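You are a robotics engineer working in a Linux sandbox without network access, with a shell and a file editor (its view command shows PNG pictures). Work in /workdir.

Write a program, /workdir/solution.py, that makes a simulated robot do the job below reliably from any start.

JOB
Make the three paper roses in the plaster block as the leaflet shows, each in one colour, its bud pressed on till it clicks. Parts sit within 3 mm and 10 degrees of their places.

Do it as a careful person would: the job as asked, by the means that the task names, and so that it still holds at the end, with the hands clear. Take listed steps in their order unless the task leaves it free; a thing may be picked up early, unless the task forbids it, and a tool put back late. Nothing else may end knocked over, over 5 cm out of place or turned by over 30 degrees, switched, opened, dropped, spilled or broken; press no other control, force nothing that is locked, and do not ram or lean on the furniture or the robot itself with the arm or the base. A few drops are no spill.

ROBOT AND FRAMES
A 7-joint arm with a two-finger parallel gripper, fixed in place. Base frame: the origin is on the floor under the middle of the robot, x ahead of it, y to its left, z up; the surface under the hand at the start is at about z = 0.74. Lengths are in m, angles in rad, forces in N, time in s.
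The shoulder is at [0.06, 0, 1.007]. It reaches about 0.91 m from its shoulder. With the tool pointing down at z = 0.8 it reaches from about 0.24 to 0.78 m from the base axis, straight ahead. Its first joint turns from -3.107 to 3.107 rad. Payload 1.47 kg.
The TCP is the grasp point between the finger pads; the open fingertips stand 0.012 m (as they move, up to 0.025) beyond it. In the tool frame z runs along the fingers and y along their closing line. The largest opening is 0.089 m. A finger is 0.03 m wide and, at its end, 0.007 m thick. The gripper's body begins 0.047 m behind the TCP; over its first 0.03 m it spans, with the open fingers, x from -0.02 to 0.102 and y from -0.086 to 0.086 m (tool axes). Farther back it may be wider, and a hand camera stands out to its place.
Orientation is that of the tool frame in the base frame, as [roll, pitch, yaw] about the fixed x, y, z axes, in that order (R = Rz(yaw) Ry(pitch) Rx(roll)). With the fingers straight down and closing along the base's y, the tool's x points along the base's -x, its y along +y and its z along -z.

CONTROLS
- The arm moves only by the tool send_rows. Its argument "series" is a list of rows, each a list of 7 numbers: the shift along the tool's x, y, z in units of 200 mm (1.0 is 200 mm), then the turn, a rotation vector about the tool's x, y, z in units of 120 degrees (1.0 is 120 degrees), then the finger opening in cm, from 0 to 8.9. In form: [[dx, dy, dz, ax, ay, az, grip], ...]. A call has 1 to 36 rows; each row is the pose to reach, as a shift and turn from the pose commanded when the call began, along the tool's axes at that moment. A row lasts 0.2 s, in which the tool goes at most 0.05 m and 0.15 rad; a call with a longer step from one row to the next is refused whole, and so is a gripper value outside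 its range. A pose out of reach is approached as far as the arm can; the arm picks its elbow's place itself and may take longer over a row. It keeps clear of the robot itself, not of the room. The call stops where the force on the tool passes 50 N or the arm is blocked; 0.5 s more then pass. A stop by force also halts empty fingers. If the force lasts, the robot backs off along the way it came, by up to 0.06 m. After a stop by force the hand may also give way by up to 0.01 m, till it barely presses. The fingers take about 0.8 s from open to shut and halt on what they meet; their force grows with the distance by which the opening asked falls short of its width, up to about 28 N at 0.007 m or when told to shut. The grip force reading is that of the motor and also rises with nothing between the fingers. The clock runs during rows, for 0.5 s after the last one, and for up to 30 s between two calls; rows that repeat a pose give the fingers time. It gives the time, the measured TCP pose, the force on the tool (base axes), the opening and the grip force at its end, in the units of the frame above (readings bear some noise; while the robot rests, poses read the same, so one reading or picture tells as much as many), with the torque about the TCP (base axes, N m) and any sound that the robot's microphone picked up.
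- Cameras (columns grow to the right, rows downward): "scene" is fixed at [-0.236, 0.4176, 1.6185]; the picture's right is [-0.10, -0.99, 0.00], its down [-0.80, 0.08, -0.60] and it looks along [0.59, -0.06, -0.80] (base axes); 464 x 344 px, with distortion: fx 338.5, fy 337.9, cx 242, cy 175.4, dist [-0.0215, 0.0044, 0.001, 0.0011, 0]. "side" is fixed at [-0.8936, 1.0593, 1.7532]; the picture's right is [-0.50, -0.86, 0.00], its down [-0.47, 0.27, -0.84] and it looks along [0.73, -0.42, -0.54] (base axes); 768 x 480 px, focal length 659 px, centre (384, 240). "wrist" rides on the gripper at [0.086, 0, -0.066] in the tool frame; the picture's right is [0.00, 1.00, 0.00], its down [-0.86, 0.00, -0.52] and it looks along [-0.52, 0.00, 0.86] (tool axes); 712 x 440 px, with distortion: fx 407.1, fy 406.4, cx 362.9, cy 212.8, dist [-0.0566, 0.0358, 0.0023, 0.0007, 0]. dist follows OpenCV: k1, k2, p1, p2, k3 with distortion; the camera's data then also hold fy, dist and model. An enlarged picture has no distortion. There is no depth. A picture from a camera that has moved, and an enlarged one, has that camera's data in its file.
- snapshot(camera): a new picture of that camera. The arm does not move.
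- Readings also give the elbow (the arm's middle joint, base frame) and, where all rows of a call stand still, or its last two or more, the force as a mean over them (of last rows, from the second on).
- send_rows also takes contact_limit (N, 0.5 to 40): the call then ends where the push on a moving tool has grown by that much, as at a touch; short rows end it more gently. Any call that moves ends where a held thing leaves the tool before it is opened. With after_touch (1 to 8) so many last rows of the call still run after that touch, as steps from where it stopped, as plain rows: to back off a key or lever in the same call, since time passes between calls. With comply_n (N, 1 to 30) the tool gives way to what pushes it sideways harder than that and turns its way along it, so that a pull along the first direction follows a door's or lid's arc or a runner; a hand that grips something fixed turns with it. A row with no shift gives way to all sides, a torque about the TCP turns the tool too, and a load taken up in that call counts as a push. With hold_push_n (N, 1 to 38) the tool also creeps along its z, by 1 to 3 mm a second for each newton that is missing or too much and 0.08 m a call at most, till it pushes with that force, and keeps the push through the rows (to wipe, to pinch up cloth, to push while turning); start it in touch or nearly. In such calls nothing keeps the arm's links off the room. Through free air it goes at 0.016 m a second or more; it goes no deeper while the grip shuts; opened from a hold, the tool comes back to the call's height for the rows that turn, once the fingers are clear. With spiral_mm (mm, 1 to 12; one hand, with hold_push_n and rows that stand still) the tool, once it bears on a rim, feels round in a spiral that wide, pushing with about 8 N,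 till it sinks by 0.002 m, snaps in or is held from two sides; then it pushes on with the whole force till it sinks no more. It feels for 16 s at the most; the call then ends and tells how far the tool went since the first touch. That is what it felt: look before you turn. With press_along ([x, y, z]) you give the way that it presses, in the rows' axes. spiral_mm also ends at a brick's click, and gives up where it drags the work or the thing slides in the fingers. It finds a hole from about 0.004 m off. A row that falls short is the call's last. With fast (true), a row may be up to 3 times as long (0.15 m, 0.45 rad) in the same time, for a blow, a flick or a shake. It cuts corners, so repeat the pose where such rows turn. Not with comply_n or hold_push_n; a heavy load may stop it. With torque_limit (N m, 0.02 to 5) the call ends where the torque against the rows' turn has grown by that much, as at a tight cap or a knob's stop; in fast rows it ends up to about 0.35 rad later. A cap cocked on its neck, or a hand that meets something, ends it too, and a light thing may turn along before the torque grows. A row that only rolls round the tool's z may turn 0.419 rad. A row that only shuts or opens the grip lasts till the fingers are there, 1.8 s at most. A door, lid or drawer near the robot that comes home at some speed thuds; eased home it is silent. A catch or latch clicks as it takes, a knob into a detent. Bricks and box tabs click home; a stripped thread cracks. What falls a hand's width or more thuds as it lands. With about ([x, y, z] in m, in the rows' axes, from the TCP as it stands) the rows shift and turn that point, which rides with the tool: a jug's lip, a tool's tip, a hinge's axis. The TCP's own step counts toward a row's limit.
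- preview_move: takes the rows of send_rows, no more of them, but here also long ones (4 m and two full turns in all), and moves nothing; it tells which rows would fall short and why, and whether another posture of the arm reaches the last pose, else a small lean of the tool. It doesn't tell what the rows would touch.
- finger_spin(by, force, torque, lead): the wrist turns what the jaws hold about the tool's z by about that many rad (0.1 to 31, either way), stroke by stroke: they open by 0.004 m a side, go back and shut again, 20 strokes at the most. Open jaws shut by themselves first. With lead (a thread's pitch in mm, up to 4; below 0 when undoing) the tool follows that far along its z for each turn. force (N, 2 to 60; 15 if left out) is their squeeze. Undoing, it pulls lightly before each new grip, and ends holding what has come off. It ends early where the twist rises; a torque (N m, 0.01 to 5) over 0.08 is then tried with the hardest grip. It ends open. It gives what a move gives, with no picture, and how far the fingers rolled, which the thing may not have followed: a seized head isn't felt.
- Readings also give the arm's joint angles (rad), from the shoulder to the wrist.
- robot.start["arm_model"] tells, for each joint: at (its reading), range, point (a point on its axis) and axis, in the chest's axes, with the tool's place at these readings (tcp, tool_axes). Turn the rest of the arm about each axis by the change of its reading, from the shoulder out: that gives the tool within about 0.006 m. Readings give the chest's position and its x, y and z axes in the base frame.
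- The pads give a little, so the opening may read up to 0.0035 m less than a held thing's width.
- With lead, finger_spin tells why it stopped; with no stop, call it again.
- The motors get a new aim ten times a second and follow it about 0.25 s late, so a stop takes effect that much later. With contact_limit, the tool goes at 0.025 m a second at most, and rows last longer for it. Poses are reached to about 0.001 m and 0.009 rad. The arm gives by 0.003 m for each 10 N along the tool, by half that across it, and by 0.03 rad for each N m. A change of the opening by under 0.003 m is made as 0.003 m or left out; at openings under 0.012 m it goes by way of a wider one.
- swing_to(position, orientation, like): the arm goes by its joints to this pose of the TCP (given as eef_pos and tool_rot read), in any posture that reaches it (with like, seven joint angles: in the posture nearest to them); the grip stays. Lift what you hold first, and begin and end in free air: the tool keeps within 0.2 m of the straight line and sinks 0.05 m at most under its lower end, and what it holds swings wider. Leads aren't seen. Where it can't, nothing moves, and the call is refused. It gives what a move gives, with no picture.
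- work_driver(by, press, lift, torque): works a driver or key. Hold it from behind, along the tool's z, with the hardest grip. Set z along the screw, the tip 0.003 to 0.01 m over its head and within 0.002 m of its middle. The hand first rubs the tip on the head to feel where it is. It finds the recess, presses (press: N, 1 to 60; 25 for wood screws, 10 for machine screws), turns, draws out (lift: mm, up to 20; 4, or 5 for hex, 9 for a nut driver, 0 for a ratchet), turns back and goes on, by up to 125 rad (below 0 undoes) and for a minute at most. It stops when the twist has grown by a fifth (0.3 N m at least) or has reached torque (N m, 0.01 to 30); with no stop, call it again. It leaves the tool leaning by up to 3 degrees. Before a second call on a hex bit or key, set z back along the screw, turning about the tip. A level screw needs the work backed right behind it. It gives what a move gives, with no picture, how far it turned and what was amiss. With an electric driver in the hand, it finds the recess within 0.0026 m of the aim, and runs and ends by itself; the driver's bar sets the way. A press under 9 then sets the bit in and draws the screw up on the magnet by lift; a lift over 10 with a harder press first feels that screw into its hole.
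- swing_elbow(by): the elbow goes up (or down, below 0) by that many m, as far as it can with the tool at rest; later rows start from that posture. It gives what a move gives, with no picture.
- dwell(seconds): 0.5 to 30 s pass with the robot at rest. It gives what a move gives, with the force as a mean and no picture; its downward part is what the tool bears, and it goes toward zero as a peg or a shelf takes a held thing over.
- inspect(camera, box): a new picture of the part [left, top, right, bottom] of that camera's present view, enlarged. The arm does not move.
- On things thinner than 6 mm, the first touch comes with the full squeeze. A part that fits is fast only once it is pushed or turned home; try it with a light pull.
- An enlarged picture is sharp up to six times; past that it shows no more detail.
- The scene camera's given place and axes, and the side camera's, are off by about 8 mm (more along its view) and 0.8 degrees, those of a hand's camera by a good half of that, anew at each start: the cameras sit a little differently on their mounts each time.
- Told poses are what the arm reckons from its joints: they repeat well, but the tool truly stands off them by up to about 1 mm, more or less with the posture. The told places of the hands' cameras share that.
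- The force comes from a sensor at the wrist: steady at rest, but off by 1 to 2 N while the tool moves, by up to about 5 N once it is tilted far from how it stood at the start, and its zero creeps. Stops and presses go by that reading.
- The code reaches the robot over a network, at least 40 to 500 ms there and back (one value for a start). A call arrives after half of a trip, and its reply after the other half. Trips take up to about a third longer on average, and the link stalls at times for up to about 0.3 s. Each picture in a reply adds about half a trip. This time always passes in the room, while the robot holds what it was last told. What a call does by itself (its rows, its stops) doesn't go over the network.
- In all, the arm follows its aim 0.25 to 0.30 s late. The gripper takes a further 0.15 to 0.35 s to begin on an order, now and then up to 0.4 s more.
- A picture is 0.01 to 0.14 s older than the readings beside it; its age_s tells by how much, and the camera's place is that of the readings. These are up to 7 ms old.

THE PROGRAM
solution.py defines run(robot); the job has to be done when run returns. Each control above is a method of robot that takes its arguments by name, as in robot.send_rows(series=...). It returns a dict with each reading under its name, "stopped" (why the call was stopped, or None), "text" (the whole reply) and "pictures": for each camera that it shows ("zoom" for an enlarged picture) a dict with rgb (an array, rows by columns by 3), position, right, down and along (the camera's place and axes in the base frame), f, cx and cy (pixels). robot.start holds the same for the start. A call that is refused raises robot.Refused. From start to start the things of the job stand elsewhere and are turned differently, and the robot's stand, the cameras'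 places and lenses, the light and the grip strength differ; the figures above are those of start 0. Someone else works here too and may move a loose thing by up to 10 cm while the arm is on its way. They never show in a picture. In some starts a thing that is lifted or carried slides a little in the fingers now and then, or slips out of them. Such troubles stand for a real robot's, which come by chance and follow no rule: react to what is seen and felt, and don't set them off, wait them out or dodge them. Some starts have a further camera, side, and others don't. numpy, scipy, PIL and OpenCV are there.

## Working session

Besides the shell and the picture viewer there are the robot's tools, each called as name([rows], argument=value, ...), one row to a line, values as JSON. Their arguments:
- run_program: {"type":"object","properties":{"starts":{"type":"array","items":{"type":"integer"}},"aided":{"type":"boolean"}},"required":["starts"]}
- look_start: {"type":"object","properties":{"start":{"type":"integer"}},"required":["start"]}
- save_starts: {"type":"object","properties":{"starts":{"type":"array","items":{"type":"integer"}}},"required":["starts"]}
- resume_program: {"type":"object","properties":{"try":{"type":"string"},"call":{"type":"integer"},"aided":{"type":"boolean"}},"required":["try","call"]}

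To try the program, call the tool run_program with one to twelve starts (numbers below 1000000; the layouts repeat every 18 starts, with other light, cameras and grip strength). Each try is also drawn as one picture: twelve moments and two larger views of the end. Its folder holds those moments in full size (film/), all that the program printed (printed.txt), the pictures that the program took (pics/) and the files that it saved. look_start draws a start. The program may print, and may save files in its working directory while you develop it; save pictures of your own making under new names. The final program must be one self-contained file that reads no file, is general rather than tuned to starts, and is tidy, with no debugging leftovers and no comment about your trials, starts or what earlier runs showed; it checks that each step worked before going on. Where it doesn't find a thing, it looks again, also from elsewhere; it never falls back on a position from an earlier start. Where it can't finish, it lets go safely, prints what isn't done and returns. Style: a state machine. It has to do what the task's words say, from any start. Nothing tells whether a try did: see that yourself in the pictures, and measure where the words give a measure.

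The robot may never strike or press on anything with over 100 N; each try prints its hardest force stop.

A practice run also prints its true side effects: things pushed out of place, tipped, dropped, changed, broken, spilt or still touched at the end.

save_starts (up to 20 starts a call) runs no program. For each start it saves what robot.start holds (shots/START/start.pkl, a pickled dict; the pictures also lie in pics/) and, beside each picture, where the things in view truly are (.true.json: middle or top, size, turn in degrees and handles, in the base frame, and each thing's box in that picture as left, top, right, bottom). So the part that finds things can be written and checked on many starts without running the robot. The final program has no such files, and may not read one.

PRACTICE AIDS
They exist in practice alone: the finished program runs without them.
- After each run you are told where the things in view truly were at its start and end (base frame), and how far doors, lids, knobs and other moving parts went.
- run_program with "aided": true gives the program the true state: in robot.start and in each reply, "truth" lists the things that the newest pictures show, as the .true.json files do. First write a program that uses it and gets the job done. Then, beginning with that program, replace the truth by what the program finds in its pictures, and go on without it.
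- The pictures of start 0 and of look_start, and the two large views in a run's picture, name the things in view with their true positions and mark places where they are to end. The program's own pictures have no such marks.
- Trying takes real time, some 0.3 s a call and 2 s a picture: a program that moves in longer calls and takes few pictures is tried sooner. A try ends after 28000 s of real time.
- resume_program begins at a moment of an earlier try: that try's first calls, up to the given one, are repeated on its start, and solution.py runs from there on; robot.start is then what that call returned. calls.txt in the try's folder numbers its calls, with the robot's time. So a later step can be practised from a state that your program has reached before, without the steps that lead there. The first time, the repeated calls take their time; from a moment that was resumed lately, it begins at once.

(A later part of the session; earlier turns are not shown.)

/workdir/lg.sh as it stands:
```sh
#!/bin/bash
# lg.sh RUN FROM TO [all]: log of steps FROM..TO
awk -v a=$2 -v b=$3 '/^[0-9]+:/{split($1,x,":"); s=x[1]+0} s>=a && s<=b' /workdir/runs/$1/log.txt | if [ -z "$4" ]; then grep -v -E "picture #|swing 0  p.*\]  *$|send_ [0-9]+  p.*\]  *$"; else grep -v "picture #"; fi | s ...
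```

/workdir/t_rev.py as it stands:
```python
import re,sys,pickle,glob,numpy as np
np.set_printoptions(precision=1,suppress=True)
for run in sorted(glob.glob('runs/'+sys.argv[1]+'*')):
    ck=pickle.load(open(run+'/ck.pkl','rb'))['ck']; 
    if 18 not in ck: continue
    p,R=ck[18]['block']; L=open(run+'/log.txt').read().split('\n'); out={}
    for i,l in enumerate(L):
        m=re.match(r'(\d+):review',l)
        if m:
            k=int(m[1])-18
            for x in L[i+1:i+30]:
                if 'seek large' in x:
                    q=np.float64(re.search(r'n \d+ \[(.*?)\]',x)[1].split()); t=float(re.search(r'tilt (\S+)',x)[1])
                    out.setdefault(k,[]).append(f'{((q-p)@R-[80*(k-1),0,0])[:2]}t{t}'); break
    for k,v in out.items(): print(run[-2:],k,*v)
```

run_program(starts=[72,73,74,75,76,77,78,79,80,81,82,83])

```text
start 72: the program ran to its end; ended at 1343 s after 897 calls; force stops 0; side effects: none; picture: runs/049_start72/film.png
truly, at the start (base frame, m): plaster block middle [0.428, 0.411, 0.765], turned 25.0 degrees; rose stem middle [0.165, 0.719, 0.815], turned -40.0 degrees; green calyx middle [0.173, 0.588, 0.763], turned -40.0 degrees; red large petal ring middle [0.277, 0.501, 0.755], turned -171.0 degrees; red medium petal ring middle [0.487, 0.148, 0.756], turned -3.0 degrees; red small petal ring middle [0.086, 0.485, 0.756], turned -73.0 degrees; rose stem middle [0.303, 0.603, 0.815], turned -40.0 degrees; green calyx middle [0.181, 0.458, 0.763], turned -40.0 degrees; cream large petal ring middle [0.234, 0.661, 0.767], turned -40.0 degrees; cream medium petal ring middle [0.391, 0.123, 0.753], turned 112.0 degrees; cream small petal ring middle [0.59, 0.354, 0.756], turned -141.0 degrees; rose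 stem middle [0.576, 0.294, 0.815], turned -46.0 degrees; green calyx middle [0.7, 0.165, 0.763], turned -46.0 degrees; pink large petal ring middle [0.624, 0.211, 0.757], turned 129.0 degrees; pink medium petal ring middle [0.032, 0.591, 0.756], turned 52.0 degrees; pink small petal ring middle [0.639, 0.043, 0.756], turned 101.0 degrees
truly, at the end (base frame, m): plaster block middle [0.428, 0.411, 0.765], turned 25.0 degrees; rose stem middle [0.355, 0.378, 0.824], turned 25.0 degrees; green calyx middle [0.501, 0.445, 0.868], turned 84.0 degrees; red large petal ring middle [0.355, 0.378, 0.877], turned -126.0 degrees; red medium petal ring middle [0.355, 0.377, 0.883], turned -95.0 degrees; red small petal ring middle [0.355, 0.378, 0.888], turned -125.0 degrees; rose stem middle [0.501, 0.445, 0.824], turned 25.0 degrees; green calyx middle [0.429, 0.411, 0.868], turned -35.0 degrees; cream large petal ring middle [0.429, 0.411, 0.877], turned -5.0 degrees; cream medium petal ring middle [0.429, 0.411, 0.883], turned 145.0 degrees; cream small petal ring middle [0.429, 0.411, 0.888], turned -125.0 degrees; rose stem middle [0.428, 0.411, 0.824], turned 25.0 degrees; green calyx middle [0.354, 0.377, 0.868], turned 84.0 degrees; pink large petal ring middle [0.501, 0.444, 0.877], turned 54.0 degrees; pink medium petal ring middle [0.501, 0.444, 0.883], turned -96.0 degrees; pink small petal ring middle [0.501, 0.445, 0.888], turned 55.0 degrees
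SETBACK 1:grasp stem call 100: stopped in row 6: the held thing left the tool; the commanded pose is now the measured one
SETBACK 11:align medium ring call 476: the part has shifted in the fingers
SETBACK 11:align medium ring call 542: the part has shifted in the fingers
SETBACK 13:align small ring call 605: the held thing left the tool; the commanded pose is now the measured one
The three roses are made.
END left 0 calls 896 pictures 264 t 1342 real 2217 cpu 103

start 73: the program ran to its end; ended at 1311 s after 855 calls; force stops 0; side effects: none; picture: runs/049_start73/film.png
truly, at the start (base frame, m): plaster block middle [0.421, 0.383, 0.765], turned 83.0 degrees; rose stem middle [0.171, 0.723, 0.815], turned -38.0 degrees; green calyx middle [0.183, 0.592, 0.763], turned -38.0 degrees; red large petal ring middle [0.226, 0.532, 0.756], turned 140.0 degrees; red medium petal ring middle [0.571, 0.201, 0.756], turned -61.0 degrees; red small petal ring middle [0.161, 0.406, 0.751], turned -116.0 degrees; rose stem middle [0.312, 0.612, 0.815], turned -38.0 degrees; green calyx middle [0.195, 0.462, 0.763], turned -38.0 degrees; cream large petal ring middle [0.242, 0.667, 0.767], turned -38.0 degrees; cream medium petal ring middle [0.674, 0.294, 0.756], turned 150.0 degrees; cream small petal ring middle [0.38, 0.161, 0.752], turned 153.0 degrees; rose stem middle [0.612, 0.289, 0.815], turned -51.0 degrees; green calyx middle [0.726, 0.15, 0.763], turned -51.0 degrees; pink large petal ring middle [0.591, 0.049, 0.757], turned 165.0 degrees; pink medium petal ring middle [0.129, 0.495, 0.757], turned -164.0 degrees; pink small petal ring middle [0.507, 0.015, 0.751], turned 97.0 degrees
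truly, at the end (base frame, m): plaster block middle [0.421, 0.383, 0.765], turned 83.0 degrees; rose stem middle [0.411, 0.304, 0.824], turned -96.0 degrees; green calyx middle [0.421, 0.383, 0.868], turned -37.0 degrees; red large petal ring middle [0.431, 0.463, 0.877], turned 113.0 degrees; red medium petal ring middle [0.432, 0.463, 0.883], turned 144.0 degrees; red small petal ring middle [0.431, 0.463, 0.888], turned -7.0 degrees; rose stem middle [0.421, 0.383, 0.824], turned -97.0 degrees; green calyx middle [0.431, 0.463, 0.868], turned 23.0 degrees; cream large petal ring middle [0.421, 0.382, 0.877], turned -67.0 degrees; cream medium petal ring middle [0.422, 0.382, 0.883], turned -97.0 degrees; cream small petal ring middle [0.422, 0.382, 0.888], turned 53.0 degrees; rose stem middle [0.431, 0.463, 0.824], turned -99.0 degrees; green calyx middle [0.411, 0.304, 0.868], turned -36.0 degrees; pink large petal ring middle [0.411, 0.304, 0.877], turned -127.0 degrees; pink medium petal ring middle [0.411, 0.304, 0.883], turned 83.0 degrees; pink small petal ring middle [0.411, 0.304, 0.888], turned 172.0 degrees
SETBACK 2:grasp stem call 124: stopped in row 6: the held thing left the tool; the commanded pose is now the measured one
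SETBACK 13:grasp small ring call 557: the fingers did not close on the part
The three roses are made.
END left 0 calls 854 pictures 244 t 1310 real 2165 cpu 95

start 74: the program ran to its end; ended at 1295 s after 901 calls; force stops 0; side effects: none; picture: runs/049_start74/film.png
truly, at the start (base frame, m): plaster block middle [0.486, -0.044, 0.765], turned 18.0 degrees; rose stem middle [0.543, 0.355, 0.815], turned -95.0 degrees; green calyx middle [0.44, 0.274, 0.763], turned -95.0 degrees; red large petal ring middle [0.409, 0.147, 0.755], turned 90.0 degrees; red medium petal ring middle [0.599, -0.282, 0.752], turned 169.0 degrees; red small petal ring middle [0.312, 0.397, 0.756], turned -34.0 degrees; rose stem middle [0.528, 0.176, 0.815], turned -95.0 degrees; green calyx middle [0.338, 0.192, 0.763], turned -95.0 degrees; cream large petal ring middle [0.535, 0.266, 0.767], turned -95.0 degrees; cream medium petal ring middle [0.297, -0.267, 0.756], turned -8.0 degrees; cream small petal ring middle [0.4, -0.325, 0.756], turned -162.0 degrees; rose stem middle [0.522, -0.218, 0.815], turned -80.0 degrees; green calyx middle [0.554, -0.395, 0.763], turned -80.0 degrees; pink large petal ring middle [0.402, -0.405, 0.755], turned -175.0 degrees; pink medium petal ring middle [0.283, 0.314, 0.752], turned -72.0 degrees; pink small petal ring middle [0.334, -0.353, 0.756], turned 145.0 degrees
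truly, at the end (base frame, m): plaster block middle [0.486, -0.044, 0.765], turned 18.0 degrees; rose stem middle [0.487, -0.044, 0.824], turned -161.0 degrees; green calyx middle [0.562, -0.019, 0.868], turned -161.0 degrees; red large petal ring middle [0.562, -0.019, 0.877], turned -12.0 degrees; red medium petal ring middle [0.562, -0.018, 0.883], turned -41.0 degrees; red small petal ring middle [0.562, -0.019, 0.888], turned -72.0 degrees; rose stem middle [0.411, -0.069, 0.824], turned -161.0 degrees; green calyx middle [0.412, -0.069, 0.868], turned -161.0 degrees; cream large petal ring middle [0.488, -0.045, 0.877], turned 169.0 degrees; cream medium petal ring middle [0.488, -0.045, 0.883], turned 139.0 degrees; cream small petal ring middle [0.488, -0.045, 0.888], turned -131.0 degrees; rose stem middle [0.562, -0.019, 0.824], turned -161.0 degrees; green calyx middle [0.488, -0.045, 0.868], turned -161.0 degrees; pink large petal ring middle [0.411, -0.07, 0.877], turned 169.0 degrees; pink medium petal ring middle [0.412, -0.07, 0.883], turned 19.0 degrees; pink small petal ring middle [0.411, -0.07, 0.888], turned 109.0 degrees
The three roses are made.
END left 0 calls 901 pictures 231 t 1295 real 2139 cpu 73

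start 75: the program ran to its end; ended at 1164 s after 796 calls; force stops 0; side effects: none; picture: runs/049_start75/film.png
truly, at the start (base frame, m): plaster block middle [0.438, 0.327, 0.765], turned 17.0 degrees; rose stem middle [0.199, 0.616, 0.815], turned -46.0 degrees; green calyx middle [0.193, 0.485, 0.763], turned -46.0 degrees; red large petal ring middle [0.07, 0.543, 0.755], turned 155.0 degrees; red medium petal ring middle [0.419, 0.082, 0.753], turned 32.0 degrees; red small petal ring middle [0.046, 0.437, 0.756], turned 84.0 degrees; rose stem middle [0.324, 0.486, 0.815], turned -46.0 degrees; green calyx middle [0.187, 0.355, 0.763], turned -46.0 degrees; cream large petal ring middle [0.261, 0.551, 0.767], turned -46.0 degrees; cream medium petal ring middle [0.507, 0.095, 0.756], turned 25.0 degrees; cream small petal ring middle [0.475, -0.007, 0.752], turned -9.0 degrees; rose stem middle [0.615, 0.244, 0.815], turned -54.0 degrees; green calyx middle [0.722, 0.098, 0.763], turned -54.0 degrees; pink large petal ring middle [0.542, 0.225, 0.755], turned -133.0 degrees; pink medium petal ring middle [0.119, 0.594, 0.756], turned -36.0 degrees; pink small petal ring middle [0.659, 0.135, 0.756], turned 104.0 degrees
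truly, at the end (base frame, m): plaster block middle [0.438, 0.327, 0.765], turned 17.0 degrees; rose stem middle [0.438, 0.328, 0.824], turned 16.0 degrees; green calyx middle [0.438, 0.328, 0.868], turned -43.0 degrees; red large petal ring middle [0.361, 0.304, 0.877], turned 167.0 degrees; red medium petal ring middle [0.36, 0.305, 0.883], turned 78.0 degrees; red small petal ring middle [0.361, 0.305, 0.888], turned 47.0 degrees; rose stem middle [0.515, 0.35, 0.824], turned 17.0 degrees; green calyx middle [0.516, 0.35, 0.868], turned -43.0 degrees; cream large petal ring middle [0.438, 0.328, 0.877], turned -13.0 degrees; cream medium petal ring middle [0.438, 0.328, 0.883], turned -103.0 degrees; cream small petal ring middle [0.438, 0.328, 0.888], turned -134.0 degrees; rose stem middle [0.361, 0.304, 0.824], turned 17.0 degrees; green calyx middle [0.361, 0.304, 0.868], turned -43.0 degrees; pink large petal ring middle [0.515, 0.35, 0.877], turned 107.0 degrees; pink medium petal ring middle [0.516, 0.35, 0.883], turned 16.0 degrees; pink small petal ring middle [0.516, 0.35, 0.888], turned 108.0 degrees
SETBACK 6:grasp large ring call 250: the fingers did not close on the part
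The three roses are made.
END left 0 calls 795 pictures 228 t 1164 real 1966 cpu 83

start 76: the program ran to its end; ended at 1302 s after 780 calls; force stops 0; side effects: none; picture: runs/049_start76/film.png
truly, at the start (base frame, m): plaster block middle [0.517, 0.006, 0.765], turned -136.0 degrees; rose stem middle [0.526, 0.411, 0.815], turned -91.0 degrees; green calyx middle [0.43, 0.322, 0.763], turned -91.0 degrees; red large petal ring middle [0.305, 0.469, 0.754], turned 133.0 degrees; red medium petal ring middle [0.459, -0.356, 0.756], turned 5.0 degrees; red small petal ring middle [0.297, 0.3, 0.756], turned 115.0 degrees; rose stem middle [0.524, 0.231, 0.815], turned -91.0 degrees; green calyx middle [0.334, 0.233, 0.763], turned -91.0 degrees; cream large petal ring middle [0.525, 0.321, 0.767], turned -91.0 degrees; cream medium petal ring middle [0.379, -0.304, 0.756], turned -9.0 degrees; cream small petal ring middle [0.467, -0.419, 0.756], turned -97.0 degrees; rose stem middle [0.557, -0.226, 0.815], turned -91.0 degrees; green calyx middle [0.554, -0.405, 0.763], turned -91.0 degrees; pink large petal ring middle [0.468, -0.275, 0.755], turned 25.0 degrees; pink medium petal ring middle [0.416, 0.436, 0.756], turned 85.0 degrees; pink small petal ring middle [0.393, -0.386, 0.756], turned 157.0 degrees
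truly, at the end (base frame, m): plaster block middle [0.517, 0.006, 0.765], turned -136.0 degrees; rose stem middle [0.517, 0.006, 0.824], turned -136.0 degrees; green calyx middle [0.518, 0.006, 0.868], turned -135.0 degrees; red large petal ring middle [0.574, 0.062, 0.877], turned 134.0 degrees; red medium petal ring middle [0.574, 0.062, 0.883], turned -75.0 degrees; red small petal ring middle [0.574, 0.062, 0.888], turned 13.0 degrees; rose stem middle [0.46, -0.051, 0.824], turned -135.0 degrees; green calyx middle [0.46, -0.052, 0.868], turned 105.0 degrees; cream large petal ring middle [0.517, 0.006, 0.877], turned -46.0 degrees; cream medium petal ring middle [0.518, 0.006, 0.883], turned -75.0 degrees; cream small petal ring middle [0.518, 0.006, 0.888], turned -168.0 degrees; rose stem middle [0.574, 0.062, 0.824], turned -135.0 degrees; green calyx middle [0.575, 0.062, 0.868], turned -135.0 degrees; pink large petal ring middle [0.46, -0.051, 0.877], turned 74.0 degrees; pink medium petal ring middle [0.46, -0.052, 0.883], turned -75.0 degrees; pink small petal ring middle [0.46, -0.051, 0.888], turned -106.0 degrees
The three roses are made.
END left 0 calls 780 pictures 212 t 1302 real 2050 cpu 70

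start 77: the program ran to its end; ended at 1018 s after 727 calls; force stops 0; side effects: none; picture: runs/049_start77/film.png
truly, at the start (base frame, m): plaster block middle [0.478, 0.08, 0.765], turned -155.0 degrees; rose stem middle [0.566, 0.47, 0.815], turned -92.0 degrees; green calyx middle [0.467, 0.384, 0.763], turned -92.0 degrees; red large petal ring middle [0.633, 0.464, 0.75], turned -103.0 degrees; red medium petal ring middle [0.436, -0.244, 0.756], turned -91.0 degrees; red small petal ring middle [0.414, 0.381, 0.756], turned -80.0 degrees; rose stem middle [0.558, 0.29, 0.815], turned -92.0 degrees; green calyx middle [0.368, 0.298, 0.763], turned -92.0 degrees; cream large petal ring middle [0.531, 0.386, 0.755], turned -2.0 degrees; cream medium petal ring middle [0.485, -0.409, 0.756], turned -117.0 degrees; cream small petal ring middle [0.473, -0.339, 0.756], turned 85.0 degrees; rose stem middle [0.567, -0.192, 0.815], turned -93.0 degrees; green calyx middle [0.558, -0.372, 0.763], turned -93.0 degrees; pink large petal ring middle [0.373, -0.24, 0.755], turned 86.0 degrees; pink medium petal ring middle [0.366, 0.453, 0.756], turned -71.0 degrees; pink small petal ring middle [0.304, -0.346, 0.751], turned -165.0 degrees
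truly, at the end (base frame, m): plaster block middle [0.478, 0.08, 0.765], turned -155.0 degrees; rose stem middle [0.406, 0.047, 0.824], turned -155.0 degrees; green calyx middle [0.552, 0.115, 0.868], turned 85.0 degrees; red large petal ring middle [0.552, 0.115, 0.877], turned 55.0 degrees; red medium petal ring middle [0.552, 0.115, 0.883], turned -36.0 degrees; red small petal ring middle [0.551, 0.115, 0.888], turned -5.0 degrees; rose stem middle [0.479, 0.08, 0.824], turned -155.0 degrees; green calyx middle [0.406, 0.048, 0.868], turned -156.0 degrees; cream large petal ring middle [0.48, 0.08, 0.877], turned -66.0 degrees; cream medium petal ring middle [0.48, 0.079, 0.883], turned 145.0 degrees; cream small petal ring middle [0.479, 0.079, 0.888], turned -6.0 degrees; rose stem middle [0.551, 0.114, 0.824], turned -155.0 degrees; green calyx middle [0.48, 0.079, 0.868], turned -155.0 degrees; pink large petal ring middle [0.405, 0.048, 0.877], turned 114.0 degrees; pink medium petal ring middle [0.405, 0.048, 0.883], turned -156.0 degrees; pink small petal ring middle [0.405, 0.048, 0.888], turned 54.0 degrees
The three roses are made.
END left 0 calls 727 pictures 200 t 1018 real 1787 cpu 80

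start 78: the program ran to its end; ended at 1517 s after 1049 calls; force stops 0; side effects: none; picture: runs/049_start78/film.png
truly, at the start (base frame, m): plaster block middle [0.495, -0.037, 0.765], turned 152.0 degrees; rose stem middle [0.548, 0.38, 0.815], turned -92.0 degrees; green calyx middle [0.45, 0.293, 0.763], turned -92.0 degrees; red large petal ring middle [0.604, 0.151, 0.752], turned 63.0 degrees; red medium petal ring middle [0.59, -0.272, 0.756], turned -17.0 degrees; red small petal ring middle [0.41, 0.235, 0.756], turned -18.0 degrees; rose stem middle [0.542, 0.2, 0.815], turned -92.0 degrees; green calyx middle [0.352, 0.206, 0.763], turned -92.0 degrees; cream large petal ring middle [0.545, 0.29, 0.767], turned -92.0 degrees; cream medium petal ring middle [0.366, -0.25, 0.756], turned 172.0 degrees; cream small petal ring middle [0.481, -0.328, 0.756], turned -146.0 degrees; rose stem middle [0.545, -0.191, 0.815], turned -89.0 degrees; green calyx middle [0.548, -0.371, 0.763], turned -89.0 degrees; pink large petal ring middle [0.355, -0.342, 0.755], turned 53.0 degrees; pink medium petal ring middle [0.391, 0.31, 0.756], turned -8.0 degrees; pink small petal ring middle [0.513, -0.443, 0.752], turned -179.0 degrees
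truly, at the end (base frame, m): plaster block middle [0.495, -0.037, 0.765], turned 152.0 degrees; rose stem middle [0.566, -0.074, 0.824], turned -28.0 degrees; green calyx middle [0.424, 0.002, 0.868], turned -88.0 degrees; red large petal ring middle [0.424, 0.001, 0.877], turned -119.0 degrees; red medium petal ring middle [0.424, 0.001, 0.883], turned 32.0 degrees; red small petal ring middle [0.424, 0.002, 0.888], turned -119.0 degrees; rose stem middle [0.424, 0.001, 0.824], turned -28.0 degrees; green calyx middle [0.495, -0.036, 0.868], turned -28.0 degrees; cream large petal ring middle [0.496, -0.036, 0.877], turned -178.0 degrees; cream medium petal ring middle [0.496, -0.036, 0.883], turned 33.0 degrees; cream small petal ring middle [0.496, -0.036, 0.888], turned 63.0 degrees; rose stem middle [0.495, -0.036, 0.824], turned -28.0 degrees; green calyx middle [0.565, -0.074, 0.868], turned -28.0 degrees; pink large petal ring middle [0.566, -0.074, 0.877], turned -58.0 degrees; pink medium petal ring middle [0.565, -0.075, 0.883], turned -149.0 degrees; pink small petal ring middle [0.566, -0.075, 0.888], turned 62.0 degrees
SETBACK 11:align medium ring call 427: the part has slipped out
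SETBACK 11:verify medium ring call 479: the part is not on its place
SETBACK 13:grasp small ring call 590: the part is no longer where it was
The three roses are made.
END left 0 calls 1049 pictures 282 t 1516 real 2426 cpu 101

start 79: the program ran to its end; ended at 1313 s after 830 calls; force stops 0; side effects: none; picture: runs/049_start79/film.png
truly, at the start (base frame, m): plaster block middle [0.365, 0.428, 0.765], turned -157.0 degrees; rose stem middle [0.143, 0.729, 0.815], turned -44.0 degrees; green calyx middle [0.142, 0.598, 0.763], turned -44.0 degrees; red large petal ring middle [0.218, 0.516, 0.758], turned 133.0 degrees; red medium petal ring middle [0.579, 0.166, 0.757], turned -61.0 degrees; red small petal ring middle [0.13, 0.39, 0.752], turned -80.0 degrees; rose stem middle [0.273, 0.604, 0.815], turned -44.0 degrees; green calyx middle [0.141, 0.467, 0.763], turned -44.0 degrees; cream large petal ring middle [0.208, 0.666, 0.767], turned -44.0 degrees; cream medium petal ring middle [0.448, 0.127, 0.756], turned 171.0 degrees; cream small petal ring middle [0.587, 0.369, 0.756], turned 143.0 degrees; rose stem middle [0.595, 0.304, 0.815], turned -41.0 degrees; green calyx middle [0.731, 0.186, 0.763], turned -41.0 degrees; pink large petal ring middle [0.532, 0.232, 0.767], turned -41.0 degrees; pink medium petal ring middle [0.153, 0.807, 0.753], turned 141.0 degrees; pink small petal ring middle [0.646, 0.079, 0.756], turned -33.0 degrees
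truly, at the end (base frame, m): plaster block middle [0.365, 0.428, 0.765], turned -157.0 degrees; rose stem middle [0.291, 0.397, 0.824], turned 23.0 degrees; green calyx middle [0.438, 0.46, 0.868], turned 83.0 degrees; red large petal ring middle [0.29, 0.397, 0.877], turned 52.0 degrees; red medium petal ring middle [0.29, 0.397, 0.883], turned -97.0 degrees; red small petal ring middle [0.29, 0.397, 0.888], turned -7.0 degrees; rose stem middle [0.438, 0.46, 0.824], turned 22.0 degrees; green calyx middle [0.364, 0.428, 0.868], turned 83.0 degrees; cream large petal ring middle [0.366, 0.428, 0.877], turned -127.0 degrees; cream medium petal ring middle [0.365, 0.428, 0.883], turned 84.0 degrees; cream small petal ring middle [0.365, 0.428, 0.888], turned 173.0 degrees; rose stem middle [0.365, 0.428, 0.824], turned 23.0 degrees; green calyx middle [0.29, 0.397, 0.868], turned -37.0 degrees; pink large petal ring middle [0.438, 0.46, 0.877], turned -8.0 degrees; pink medium petal ring middle [0.438, 0.46, 0.883], turned -98.0 degrees; pink small petal ring middle [0.438, 0.46, 0.888], turned -68.0 degrees
SETBACK 12:align small ring call 478: the part has shifted in the fingers
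The three roses are made.
END left 0 calls 830 pictures 230 t 1313 real 2163 cpu 87

start 80: the program ran to its end; ended at 1321 s after 840 calls; force stops 0; side effects: none; picture: runs/049_start80/film.png
truly, at the start (base frame, m): plaster block middle [0.491, -0.032, 0.765], turned -7.0 degrees; rose stem middle [0.531, 0.372, 0.815], turned -92.0 degrees; green calyx middle [0.433, 0.285, 0.763], turned -92.0 degrees; red large petal ring middle [0.469, 0.156, 0.755], turned -1.0 degrees; red medium petal ring middle [0.612, -0.467, 0.753], turned 95.0 degrees; red small petal ring middle [0.571, 0.145, 0.756], turned 105.0 degrees; rose stem middle [0.524, 0.192, 0.815], turned -92.0 degrees; green calyx middle [0.335, 0.199, 0.763], turned -92.0 degrees; cream large petal ring middle [0.528, 0.282, 0.767], turned -92.0 degrees; cream medium petal ring middle [0.482, -0.444, 0.756], turned -155.0 degrees; cream small petal ring middle [0.588, -0.306, 0.756], turned 52.0 degrees; rose stem middle [0.539, -0.282, 0.815], turned -87.0 degrees; green calyx middle [0.548, -0.462, 0.763], turned -87.0 degrees; pink large petal ring middle [0.337, -0.345, 0.755], turned 149.0 degrees; pink medium petal ring middle [0.361, 0.295, 0.756], turned 174.0 degrees; pink small petal ring middle [0.347, -0.504, 0.756], turned -21.0 degrees
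truly, at the end (base frame, m): plaster block middle [0.491, -0.032, 0.765], turned -7.0 degrees; rose stem middle [0.412, -0.023, 0.824], turned -7.0 degrees; green calyx middle [0.492, -0.033, 0.868], turned 173.0 degrees; red large petal ring middle [0.413, -0.023, 0.877], turned 143.0 degrees; red medium petal ring middle [0.413, -0.023, 0.883], turned -66.0 degrees; red small petal ring middle [0.413, -0.023, 0.888], turned 24.0 degrees; rose stem middle [0.571, -0.041, 0.824], turned -6.0 degrees; green calyx middle [0.413, -0.023, 0.868], turned -127.0 degrees; cream large petal ring middle [0.492, -0.033, 0.877], turned 83.0 degrees; cream medium petal ring middle [0.492, -0.033, 0.883], turned -126.0 degrees; cream small petal ring middle [0.491, -0.033, 0.888], turned 23.0 degrees; rose stem middle [0.491, -0.032, 0.824], turned -7.0 degrees; green calyx middle [0.571, -0.039, 0.868], turned 113.0 degrees; pink large petal ring middle [0.571, -0.039, 0.877], turned 143.0 degrees; pink medium petal ring middle [0.571, -0.04, 0.883], turned -7.0 degrees; pink small petal ring middle [0.571, -0.039, 0.888], turned -37.0 degrees
SETBACK 8:grasp large ring call 328: the fingers did not close on the part
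The three roses are made.
END left 0 calls 840 pictures 232 t 1320 real 2124 cpu 79

start 81: the program ran to its end; ended at 1281 s after 860 calls; force stops 0; side effects: none; picture: runs/049_start81/film.png
truly, at the start (base frame, m): plaster block middle [0.465, 0.046, 0.765], turned -71.0 degrees; rose stem middle [0.542, 0.445, 0.815], turned -87.0 degrees; green calyx middle [0.452, 0.35, 0.763], turned -87.0 degrees; red large petal ring middle [0.461, 0.236, 0.756], turned -148.0 degrees; red medium petal ring middle [0.302, -0.246, 0.753], turned -22.0 degrees; red small petal ring middle [0.485, 0.502, 0.751], turned 20.0 degrees; rose stem middle [0.552, 0.265, 0.815], turned -87.0 degrees; green calyx middle [0.362, 0.255, 0.763], turned -87.0 degrees; cream large petal ring middle [0.547, 0.355, 0.767], turned -87.0 degrees; cream medium petal ring middle [0.406, -0.137, 0.756], turned 166.0 degrees; cream small petal ring middle [0.423, -0.262, 0.756], turned 52.0 degrees; rose stem middle [0.562, -0.181, 0.815], turned -96.0 degrees; green calyx middle [0.544, -0.36, 0.763], turned -96.0 degrees; pink large petal ring middle [0.489, -0.153, 0.756], turned -103.0 degrees; pink medium petal ring middle [0.388, 0.496, 0.752], turned -107.0 degrees; pink small petal ring middle [0.42, -0.351, 0.756], turned 140.0 degrees
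truly, at the end (base frame, m): plaster block middle [0.465, 0.046, 0.765], turned -71.0 degrees; rose stem middle [0.466, 0.046, 0.824], turned -71.0 degrees; green calyx middle [0.467, 0.047, 0.868], turned -11.0 degrees; red large petal ring middle [0.439, 0.122, 0.877], turned 78.0 degrees; red medium petal ring middle [0.44, 0.121, 0.883], turned 169.0 degrees; red small petal ring middle [0.439, 0.122, 0.888], turned 138.0 degrees; rose stem middle [0.491, -0.029, 0.825], turned -71.0 degrees; green calyx middle [0.439, 0.122, 0.868], turned -71.0 degrees; cream large petal ring middle [0.467, 0.046, 0.877], turned -41.0 degrees; cream medium petal ring middle [0.467, 0.046, 0.883], turned 48.0 degrees; cream small petal ring middle [0.467, 0.046, 0.888], turned -162.0 degrees; rose stem middle [0.44, 0.122, 0.824], turned -71.0 degrees; green calyx middle [0.491, -0.028, 0.868], turned 110.0 degrees; pink large petal ring middle [0.491, -0.028, 0.877], turned 140.0 degrees; pink medium petal ring middle [0.491, -0.028, 0.883], turned 171.0 degrees; pink small petal ring middle [0.491, -0.028, 0.888], turned 80.0 degrees
The three roses are made.
END left 0 calls 859 pictures 217 t 1281 real 2109 cpu 80

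start 82: the program ran to its end; ended at 1082 s after 761 calls; force stops 0; side effects: none; picture: runs/049_start82/film.png
truly, at the start (base frame, m): plaster block middle [0.526, 0.109, 0.765], turned -111.0 degrees; rose stem middle [0.524, 0.497, 0.815], turned -89.0 degrees; green calyx middle [0.431, 0.405, 0.763], turned -89.0 degrees; red large petal ring middle [0.433, 0.315, 0.767], turned -89.0 degrees; red medium petal ring middle [0.457, -0.137, 0.759], turned 35.0 degrees; red small petal ring middle [0.284, 0.311, 0.756], turned -168.0 degrees; rose stem middle [0.528, 0.317, 0.815], turned -89.0 degrees; green calyx middle [0.338, 0.313, 0.763], turned -89.0 degrees; cream large petal ring middle [0.402, 0.491, 0.756], turned -122.0 degrees; cream medium petal ring middle [0.312, -0.318, 0.756], turned -114.0 degrees; cream small petal ring middle [0.327, -0.106, 0.756], turned -90.0 degrees; rose stem middle [0.564, -0.141, 0.815], turned -99.0 degrees; green calyx middle [0.535, -0.319, 0.763], turned -99.0 degrees; pink large petal ring middle [0.459, -0.239, 0.756], turned -134.0 degrees; pink medium petal ring middle [0.274, 0.39, 0.753], turned 77.0 degrees; pink small petal ring middle [0.386, -0.343, 0.756], turned 40.0 degrees
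truly, at the end (base frame, m): plaster block middle [0.526, 0.109, 0.765], turned -111.0 degrees; rose stem middle [0.526, 0.109, 0.824], turned -111.0 degrees; green calyx middle [0.526, 0.11, 0.868], turned -111.0 degrees; red large petal ring middle [0.555, 0.184, 0.877], turned -22.0 degrees; red medium petal ring middle [0.556, 0.183, 0.883], turned 8.0 degrees; red small petal ring middle [0.555, 0.184, 0.888], turned 159.0 degrees; rose stem middle [0.497, 0.034, 0.824], turned -111.0 degrees; green calyx middle [0.555, 0.184, 0.868], turned 129.0 degrees; cream large petal ring middle [0.526, 0.11, 0.877], turned -22.0 degrees; cream medium petal ring middle [0.527, 0.11, 0.883], turned -52.0 degrees; cream small petal ring middle [0.526, 0.109, 0.888], turned -21.0 degrees; rose stem middle [0.555, 0.184, 0.824], turned -112.0 degrees; green calyx middle [0.497, 0.034, 0.868], turned -51.0 degrees; pink large petal ring middle [0.497, 0.034, 0.877], turned -81.0 degrees; pink medium petal ring middle [0.497, 0.034, 0.883], turned -51.0 degrees; pink small petal ring middle [0.498, 0.034, 0.888], turned 39.0 degrees
SETBACK 15:grasp bud call 545: the part is no longer where it was
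The three roses are made.
END left 0 calls 761 pictures 223 t 1082 real 1867 cpu 87

start 83: the program ran to its end; ended at 1104 s after 746 calls; force stops 0; side effects: none; picture: runs/049_start83/film.png
truly, at the start (base frame, m): plaster block middle [0.464, 0.374, 0.765], turned 69.0 degrees; rose stem middle [0.228, 0.694, 0.815], turned -47.0 degrees; green calyx middle [0.22, 0.563, 0.763], turned -47.0 degrees; red large petal ring middle [0.303, 0.513, 0.756], turned 88.0 degrees; red medium petal ring middle [0.607, 0.074, 0.756], turned -39.0 degrees; red small petal ring middle [0.277, 0.698, 0.756], turned 33.0 degrees; rose stem middle [0.351, 0.563, 0.815], turned -47.0 degrees; green calyx middle [0.213, 0.432, 0.763], turned -47.0 degrees; cream large petal ring middle [0.289, 0.628, 0.767], turned -47.0 degrees; cream medium petal ring middle [0.723, 0.032, 0.756], turned 135.0 degrees; cream small petal ring middle [0.468, 0.09, 0.756], turned 9.0 degrees; rose stem middle [0.626, 0.248, 0.815], turned -46.0 degrees; green calyx middle [0.752, 0.118, 0.763], turned -46.0 degrees; pink large petal ring middle [0.512, 0.193, 0.755], turned 11.0 degrees; pink medium petal ring middle [0.061, 0.62, 0.751], turned 124.0 degrees; pink small petal ring middle [0.546, 0.102, 0.756], turned -150.0 degrees
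truly, at the end (base frame, m): plaster block middle [0.464, 0.374, 0.765], turned 69.0 degrees; rose stem middle [0.437, 0.3, 0.824], turned -111.0 degrees; green calyx middle [0.466, 0.374, 0.868], turned -50.0 degrees; red large petal ring middle [0.493, 0.45, 0.877], turned 160.0 degrees; red medium petal ring middle [0.493, 0.45, 0.883], turned 10.0 degrees; red small petal ring middle [0.493, 0.45, 0.888], turned -21.0 degrees; rose stem middle [0.493, 0.45, 0.824], turned -110.0 degrees; green calyx middle [0.493, 0.45, 0.868], turned -51.0 degrees; cream large petal ring middle [0.465, 0.375, 0.877], turned -81.0 degrees; cream medium petal ring middle [0.466, 0.374, 0.883], turned 10.0 degrees; cream small petal ring middle [0.465, 0.374, 0.888], turned -20.0 degrees; rose stem middle [0.465, 0.374, 0.824], turned -110.0 degrees; green calyx middle [0.437, 0.3, 0.868], turned 9.0 degrees; pink large petal ring middle [0.438, 0.3, 0.877], turned -141.0 degrees; pink medium petal ring middle [0.437, 0.3, 0.883], turned -170.0 degrees; pink small petal ring middle [0.437, 0.3, 0.888], turned -141.0 degrees
SETBACK 15:grasp bud call 529: the part is no longer where it was
The three roses are made.
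END left 0 calls 746 pictures 212 t 1103 real 1875 cpu 81
```

```bash
cd /workdir; python3 t_rev.py 049 | awk '{printf "%s\n",$0}' | cut -c1-170; ./lg.sh 049_start72 11 11 | grep -v swing | cut -c1-190 | head -70
```

```text
72 0 [2.5 0.9]t0.7 [2.4 0.1]t0.8 [-0.6  1.3]t0.6 [-0.8  1. ]t0.2
72 1 [ 1.6 -0.4]t0.5 [ 1. -0.]t0.2
72 2 [ 0.3 -0.4]t0.3
73 0 [-0.3 -2.6]t1.4 [-0.5  1.1]t0.2 [-0.5  0.6]t0.2
73 1 [-1.5  1.3]t1.0 [1.5 0.4]t0.3 [1.5 0.7]t0.2
73 2 [2.  3.4]t1.4 [0.5 3.1]t1.3 [-0.1 -0.6]t0.2
74 0 [ 1.9 -1.3]t1.3 [-1.6  0.8]t0.3 [-0.3  0.4]t0.2 [-0.1  0.2]t0.1 [0.1 0.2]t0.2
74 1 [-0.   1.8]t0.7 [-0.2 -2.2]t0.6 [-0.8  2.2]t0.8 [ 1.9 -2. ]t0.8 [-2.3  1.9]t1.0 [ 1.6 -2. ]t0.7 [-0.5  0.3]t0.0 [-2.2  2.2]t1.0 [ 2.  -1.9]t0.8 [-2.3  2.3]t0.9 [ 2. 
74 2 [ 2.2 -1.9]t1.0 [-0.7  0.2]t0.4 [-0.4  0.1]t0.4
75 0 [ 2.1 -2.5]t1.8 [-1.2  0.9]t0.1 [-1.2  1. ]t0.1
75 1 [ 0.8 -2.7]t1.5 [-0.2  0.4]t0.3 [-0.2  1.2]t0.2
75 2 [ 1.5 -3.1]t1.7 [ 1.7 -3.1]t1.7 [-0.  -0.6]t0.0
76 0 [ 1.3 -2.9]t1.6 [0.4 0.1]t0.5 [-0.4  1. ]t0.2 [-0.5  1.1]t0.2
76 1 [ 1.7 -2.2]t1.1 [-1.4  1.1]t0.5 [ 1.3 -0.9]t0.6 [ 0.9 -0.3]t0.3 [ 2.3 -2.2]t1.2 [-0.4  1.1]t0.1
76 2 [ 0.3 -2.7]t1.0 [0.1 1.4]t0.2 [0.3 1.5]t0.2
77 0 [2.3 3.3]t1.4 [-1.3  0.1]t0.3 [-1.1 -0. ]t0.7
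77 1 [ 1.2 -2.6]t1.6 [-1.1  1. ]t0.4 [-1.  1.]t0.2
77 2 [0.3 3.4]t0.8 [-0.3 -1.1]t0.4
78 0 [ 3. -3.]t1.8 [ 2.3 -2.4]t1.7 [-0.8  0.1]t0.3 [-1.   1.2]t0.2
78 1 [-0.4 -2.4]t1.5 [ 0.  -2.9]t1.2 [ 0.1 -2.9]t1.1 [-2.1 -2.8]t1.4 [ 1.  -2.8]t1.1 [-1.5 -2.9]t1.2 [ 1.  -2.5]t1.0 [-1.2 -2.4]t1.0 [ 0.9 -2.2]t0.9 [-0.5  1.9]t0.6 [-2.4
78 2 [-0.1 -0.4]t0.4
79 0 [ 1.7 -2.2]t1.4 [-1.1  1.6]t0.4 [ 2.  -2.4]t1.6 [-0.9  1.4]t0.2 [-0.8  1.5]t0.4 [ 2.  -2.4]t1.3 [-0.9  1.3]t0.2
79 1 [0.8 0.5]t0.4
79 2 [0.5 1.3]t0.5
80 0 [-1.5  3.3]t1.6 [ 1.2 -0.7]t0.3 [ 1.1 -0.7]t0.3 [ 1.  -0.9]t0.4
80 1 [-0.3  2.9]t1.4 [ 1.6 -1.3]t0.1 [ 1.4 -1.2]t0.1 [-2.3  2.7]t1.6 [ 1.2 -1.5]t0.5 [ 1.4 -1.4]t0.2 [ 1.2 -1.4]t0.3
80 2 [-1.1  1.6]t0.9 [ 1.  -2.3]t0.6 [0.5 1.7]t0.6 [-0.3  1.4]t0.5 [0.2 1.7]t0.5
81 0 [-2.9 -2.4]t1.9 [-0.1 -0.3]t0.4 [ 0.2 -0.1]t0.2
81 1 [-0.6 -2.4]t0.9 [0.3 1.5]t0.2 [0.6 1.5]t0.3
81 2 [ 3.2 -2.2]t1.8 [ 3.2 -2.3]t1.7 [ 3.3 -2.3]t1.5 [ 2.7 -2.2]t1.5 [ 2.6 -2.2]t1.4 [ 2.7 -2.2]t1.3 [ 2.5 -2.2]t1.3 [ 2.4 -2.2]t1.1 [ 2.2 -1.5]t1.0 [ 2.1 -1.2]t1.0 [-1.4
82 0 [-0.8  1. ]t0.1 [-0.7  1.1]t0.2
82 1 [ 0.7 -2.3]t1.0 [-0.5  0.4]t0.2 [-1.1  1.1]t0.2
82 2 [-0.2 -1.9]t0.9 [0.3 1.2]t0.1
83 0 [1.7 2.8]t1.4 [-0.2 -1.1]t0.2
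83 1 [-0.1  0.2]t0.1
83 2 [-0.3  0.6]t0.4
11:locate medium ring 2 call 455 t 678 real 1066
 recognise medium ring #[143, 144] sup 0.96 det 0.96 n 272 [ 31.86 592.05 746.14] tilt 0.1 spin -8.1 
11:grasp medium ring 2 call 460 t 684 real 1077
 choose_grasp (0.3s) cost 0.3 open 56 in part: [ 0. 0. 37.22] tilt 180.0 spin -60.0 tool [ 31.95 592.02 783.36] tilt 179.9 spin 89.6
 fit medium ring #[145] sup 0.93 det 0.93 n 157 [ 32.12 591.95 745.7 ] tilt 0.3 spin -8.1 moved [ 0.28 -0.07 -0.44] 0.2deg
 465 send_ 9 {'contact_limit': 4} p [ 32.1 592.1 782.9] w 56.7/0 F [ 0.3 0.3 -0.2] 
 held medium ring #[146] sup 0.90 det 0.88 n 137 [ 31.8 591.99 800.37] tilt 1.1 spin -8.3 moved [-0.29 0.12 -0.43] 1.0deg
 measure_held (0.0s) held [-0.21 -0.28 37.83] axis [ 0. 0.02 -1. ]
11:align medium ring 2 call 468 t 697 real 1094
 seek large ring #[147, 148] sup 0.90 det 0.81 n 272 [502.55 444.52 867.78] tilt 0.5 spin 54.8 moved [-0.24 0.5 0.51] 0.5deg
 bring (0.0s) err [-0.22 0.21 -0.21] part err [-0.09 0.19 -0.21] at [502.46 444.71 913.57] seat [502.55 444.52 874.78] cost 1.0 x [ 0.82 -0.57 0. ] z [-0.01 -0.02 -1. ]
 held medium ring #[149] sup 0.69 det 0.74 n 61 [508.64 436.05 926.22] tilt 50.8 spin -97.2 moved [ 0.58 -3.35 8.97] 50.7deg
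 measure_held (1.4s) held [ 9.95 3.42 25.29] axis [-0.76 -0.1 -0.64]
 seek spike #[147, 148, 149] sup 0.93 det 0.00 n 136 [502.21 445.04 754.46] tilt 0.0 spin 24.6 moved [-0.36 0.48 -0.33] 0.0deg
SETBACK 11:align medium ring call 476: the part has shifted in the fingers
11:recover medium ring 2 call 476 t 706 real 1116
 held medium ring #[150] sup 0.68 det 0.75 n 62 [501.26 442.1 935.43] tilt 46.5 spin -108.6 moved [-7.39 5.21 7.28] 13.8deg
 measure_held (1.3s) held [ 0.53 2.92 18.52] axis [-0.72 -0.04 -0.69]
11:align medium ring 2 call 478 t 709 real 1123
11:set_down medium ring 2 call 478 t 709 real 1123
 481 send_ 21 {'contact_limit': 2.5} p [581.1 98.7 773. ] w 38.0/4 F [0.6 0.8 0.1] 
11:survey medium ring 2 call 484 t 726 real 1152
 fit block #[162, 161, 163, 160] sup 0.63 det 0.50 n 566 [428.85 411.91 788.55] tilt 0.0 spin 24.5 moved [-0.36 0.68 -0. ] 0.1deg
 fit block #[162, 161, 163, 160] sup 0.63 det 0.50 n 566 [428.85 411.91 788.55] tilt 0.0 spin 24.5 moved [ 0.85 -4.09 -0. ] 0.5deg
 stems turned [1, 1, -1]
 spots [(5, 86, 486, 12, ''), (5, 660, 134, 8, ''), (6, -76, 536, 25, ''), (6, -216, 154, 17, ''), (6, 592, 354, 13, ''), (6, -220, 128, 10, ''), (6, 108, 578, 8, ''), (6, -112, 534, 7, ''),
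11:locate medium ring 2 call 521 t 766 real 1227
 recognise medium ring #[168, 169] sup 0.96 det 0.96 n 272 [591.73 102.75 745.91] tilt 0.1 spin -4.7 
11:grasp medium ring 2 call 527 t 780 real 1245
 choose_grasp (0.4s) cost 0.3 open 56 in part: [ 0. 0. 37.22] tilt 180.0 spin -60.0 tool [591.77 102.71 783.13] tilt 179.9 spin 33.8
 fit medium ring #[170] sup 0.93 det 0.92 n 157 [591.91 102.55 745.41] tilt 0.3 spin -4.8 moved [ 0.19 -0.15 -0.5 ] 0.3deg
 532 send_ 9 {'contact_limit': 4} p [591.9 102.8 782.8] w 56.5/0 F [0.2 0.3 0. ] 
 held medium ring #[171] sup 0.92 det 0.88 n 136 [591.97 101.81 800.13] tilt 1.2 spin -5.0 moved [-0.09 -0.42 -0.19] 1.1deg
 measure_held (0.0s) held [-0.65 0.48 37.67] axis [ 0.01 -0.02 -1. ]
11:align medium ring 2 call 535 t 794 real 1264
 seek large ring #[172, 173] sup 0.89 det 0.79 n 272 [502.53 444.4 867.46] tilt 0.3 spin 54.8 moved [ 0.29 -0.58 -0. ] 0.4deg
 bring (0.0s) err [-0.14 -0.02 -0.23] part err [-0.22 0.08 -0.23] at [502.31 444.48 913.22] seat [502.53 444.4 874.46] cost 1.0 x [-0.82 0.57 0.01] z [-0.02 -0.01 -1. ]
 held medium ring #[174] sup 0.90 det 0.91 n 132 [504.14 446.51 914.79] tilt 8.4 spin 84.6 moved [0.98 0.86 1.46] 8.3deg
 measure_held (0.0s) held [-0.96 3.18 36.04] axis [ 0.01 -0.17 -0.99]
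 seek spike #[172, 173, 174] sup 0.92 det 0.00 n 135 [502.24 444.93 754.05] tilt 0.1 spin 23.9 moved [-0.42 0.46 -0.4 ] 0.1deg
SETBACK 11:align medium ring call 542: the part has shifted in the fingers
11:recover medium ring 2 call 542 t 801 real 1281
 held medium ring #[175] sup 0.92 det 0.92 n 133 [504.24 446.69 928.74] tilt 8.5 spin 84.6 moved [-0.24 0.18 0.24] 0.3deg
 measure_held (0.0s) held [-0.69 3.2 35.8 ] axis [ 0.01 -0.17 -0.99]
11:align medium ring 2 call 544 t 803 real 1285
 seek large ring #[176, 177] sup 0.89 det 0.79 n 271 [502.56 444.68 867.63] tilt 0.4 spin 54.9 moved [ 0.5 -0.23 0.58] 0.5deg
 bring (0.0s) err [ 0.46 -0.25 0.13] part err [ 0.58 -0.27 0.14] at [503.14 444.42 913.77] seat [502.56 444.68 880.63] cost 4.0 x [ 0.82 -0.57 0.01] z [ 0.1 0.13 -0.99]
 held medium ring #[178] sup 0.91 det 0.91 n 133 [503.12 444.44 913.79] tilt 0.1 spin -95.2 moved [0. 0.03 0.02] 0.2deg
 measure_held (0.0s) held [-0.68 3.17 35.78] axis [ 0.01 -0.17 -0.99]
 seek spike #[176, 177, 178] sup 0.92 det 0.00 n 132 [502.17 445.27 754.21] tilt 0.0 spin 23.9 moved [-0.39 0.52 -0.42] 0.0deg
11:insert medium ring 2 call 552 t 814 real 1306
 bring (0.0s) err [-0.49 -0.22 0.08] part err [-0.4 -0.27 0.08] at [501.76 444.93 896.29] seat [502.17 445.2 880.21] cost 4.0 x [ 0.82 -0.58 0.01] z [ 0.1 0.13 -0.99]
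 554 send_ 9 {'contact_limit': 5} p [500.6 442.9 923.4] w 40.3/10 F [0.1 0.4 0.2] 
 555 send_ 4 {'contact_limit': 5} p [500.5 442.4 915.6] w 40.3/10 F [0.5 0.3 0. ] 
11:release medium ring 2 call 555 t 820 real 1316
11:verify medium ring 2 call 557 t 823 real 1320
 seek medium ring #[179, 180] sup 0.90 det 0.82 n 286 [501.77 445.13 872.57] tilt 0.4 spin -95.8 moved [-0.14 0.52 0.36] 0.6deg
```

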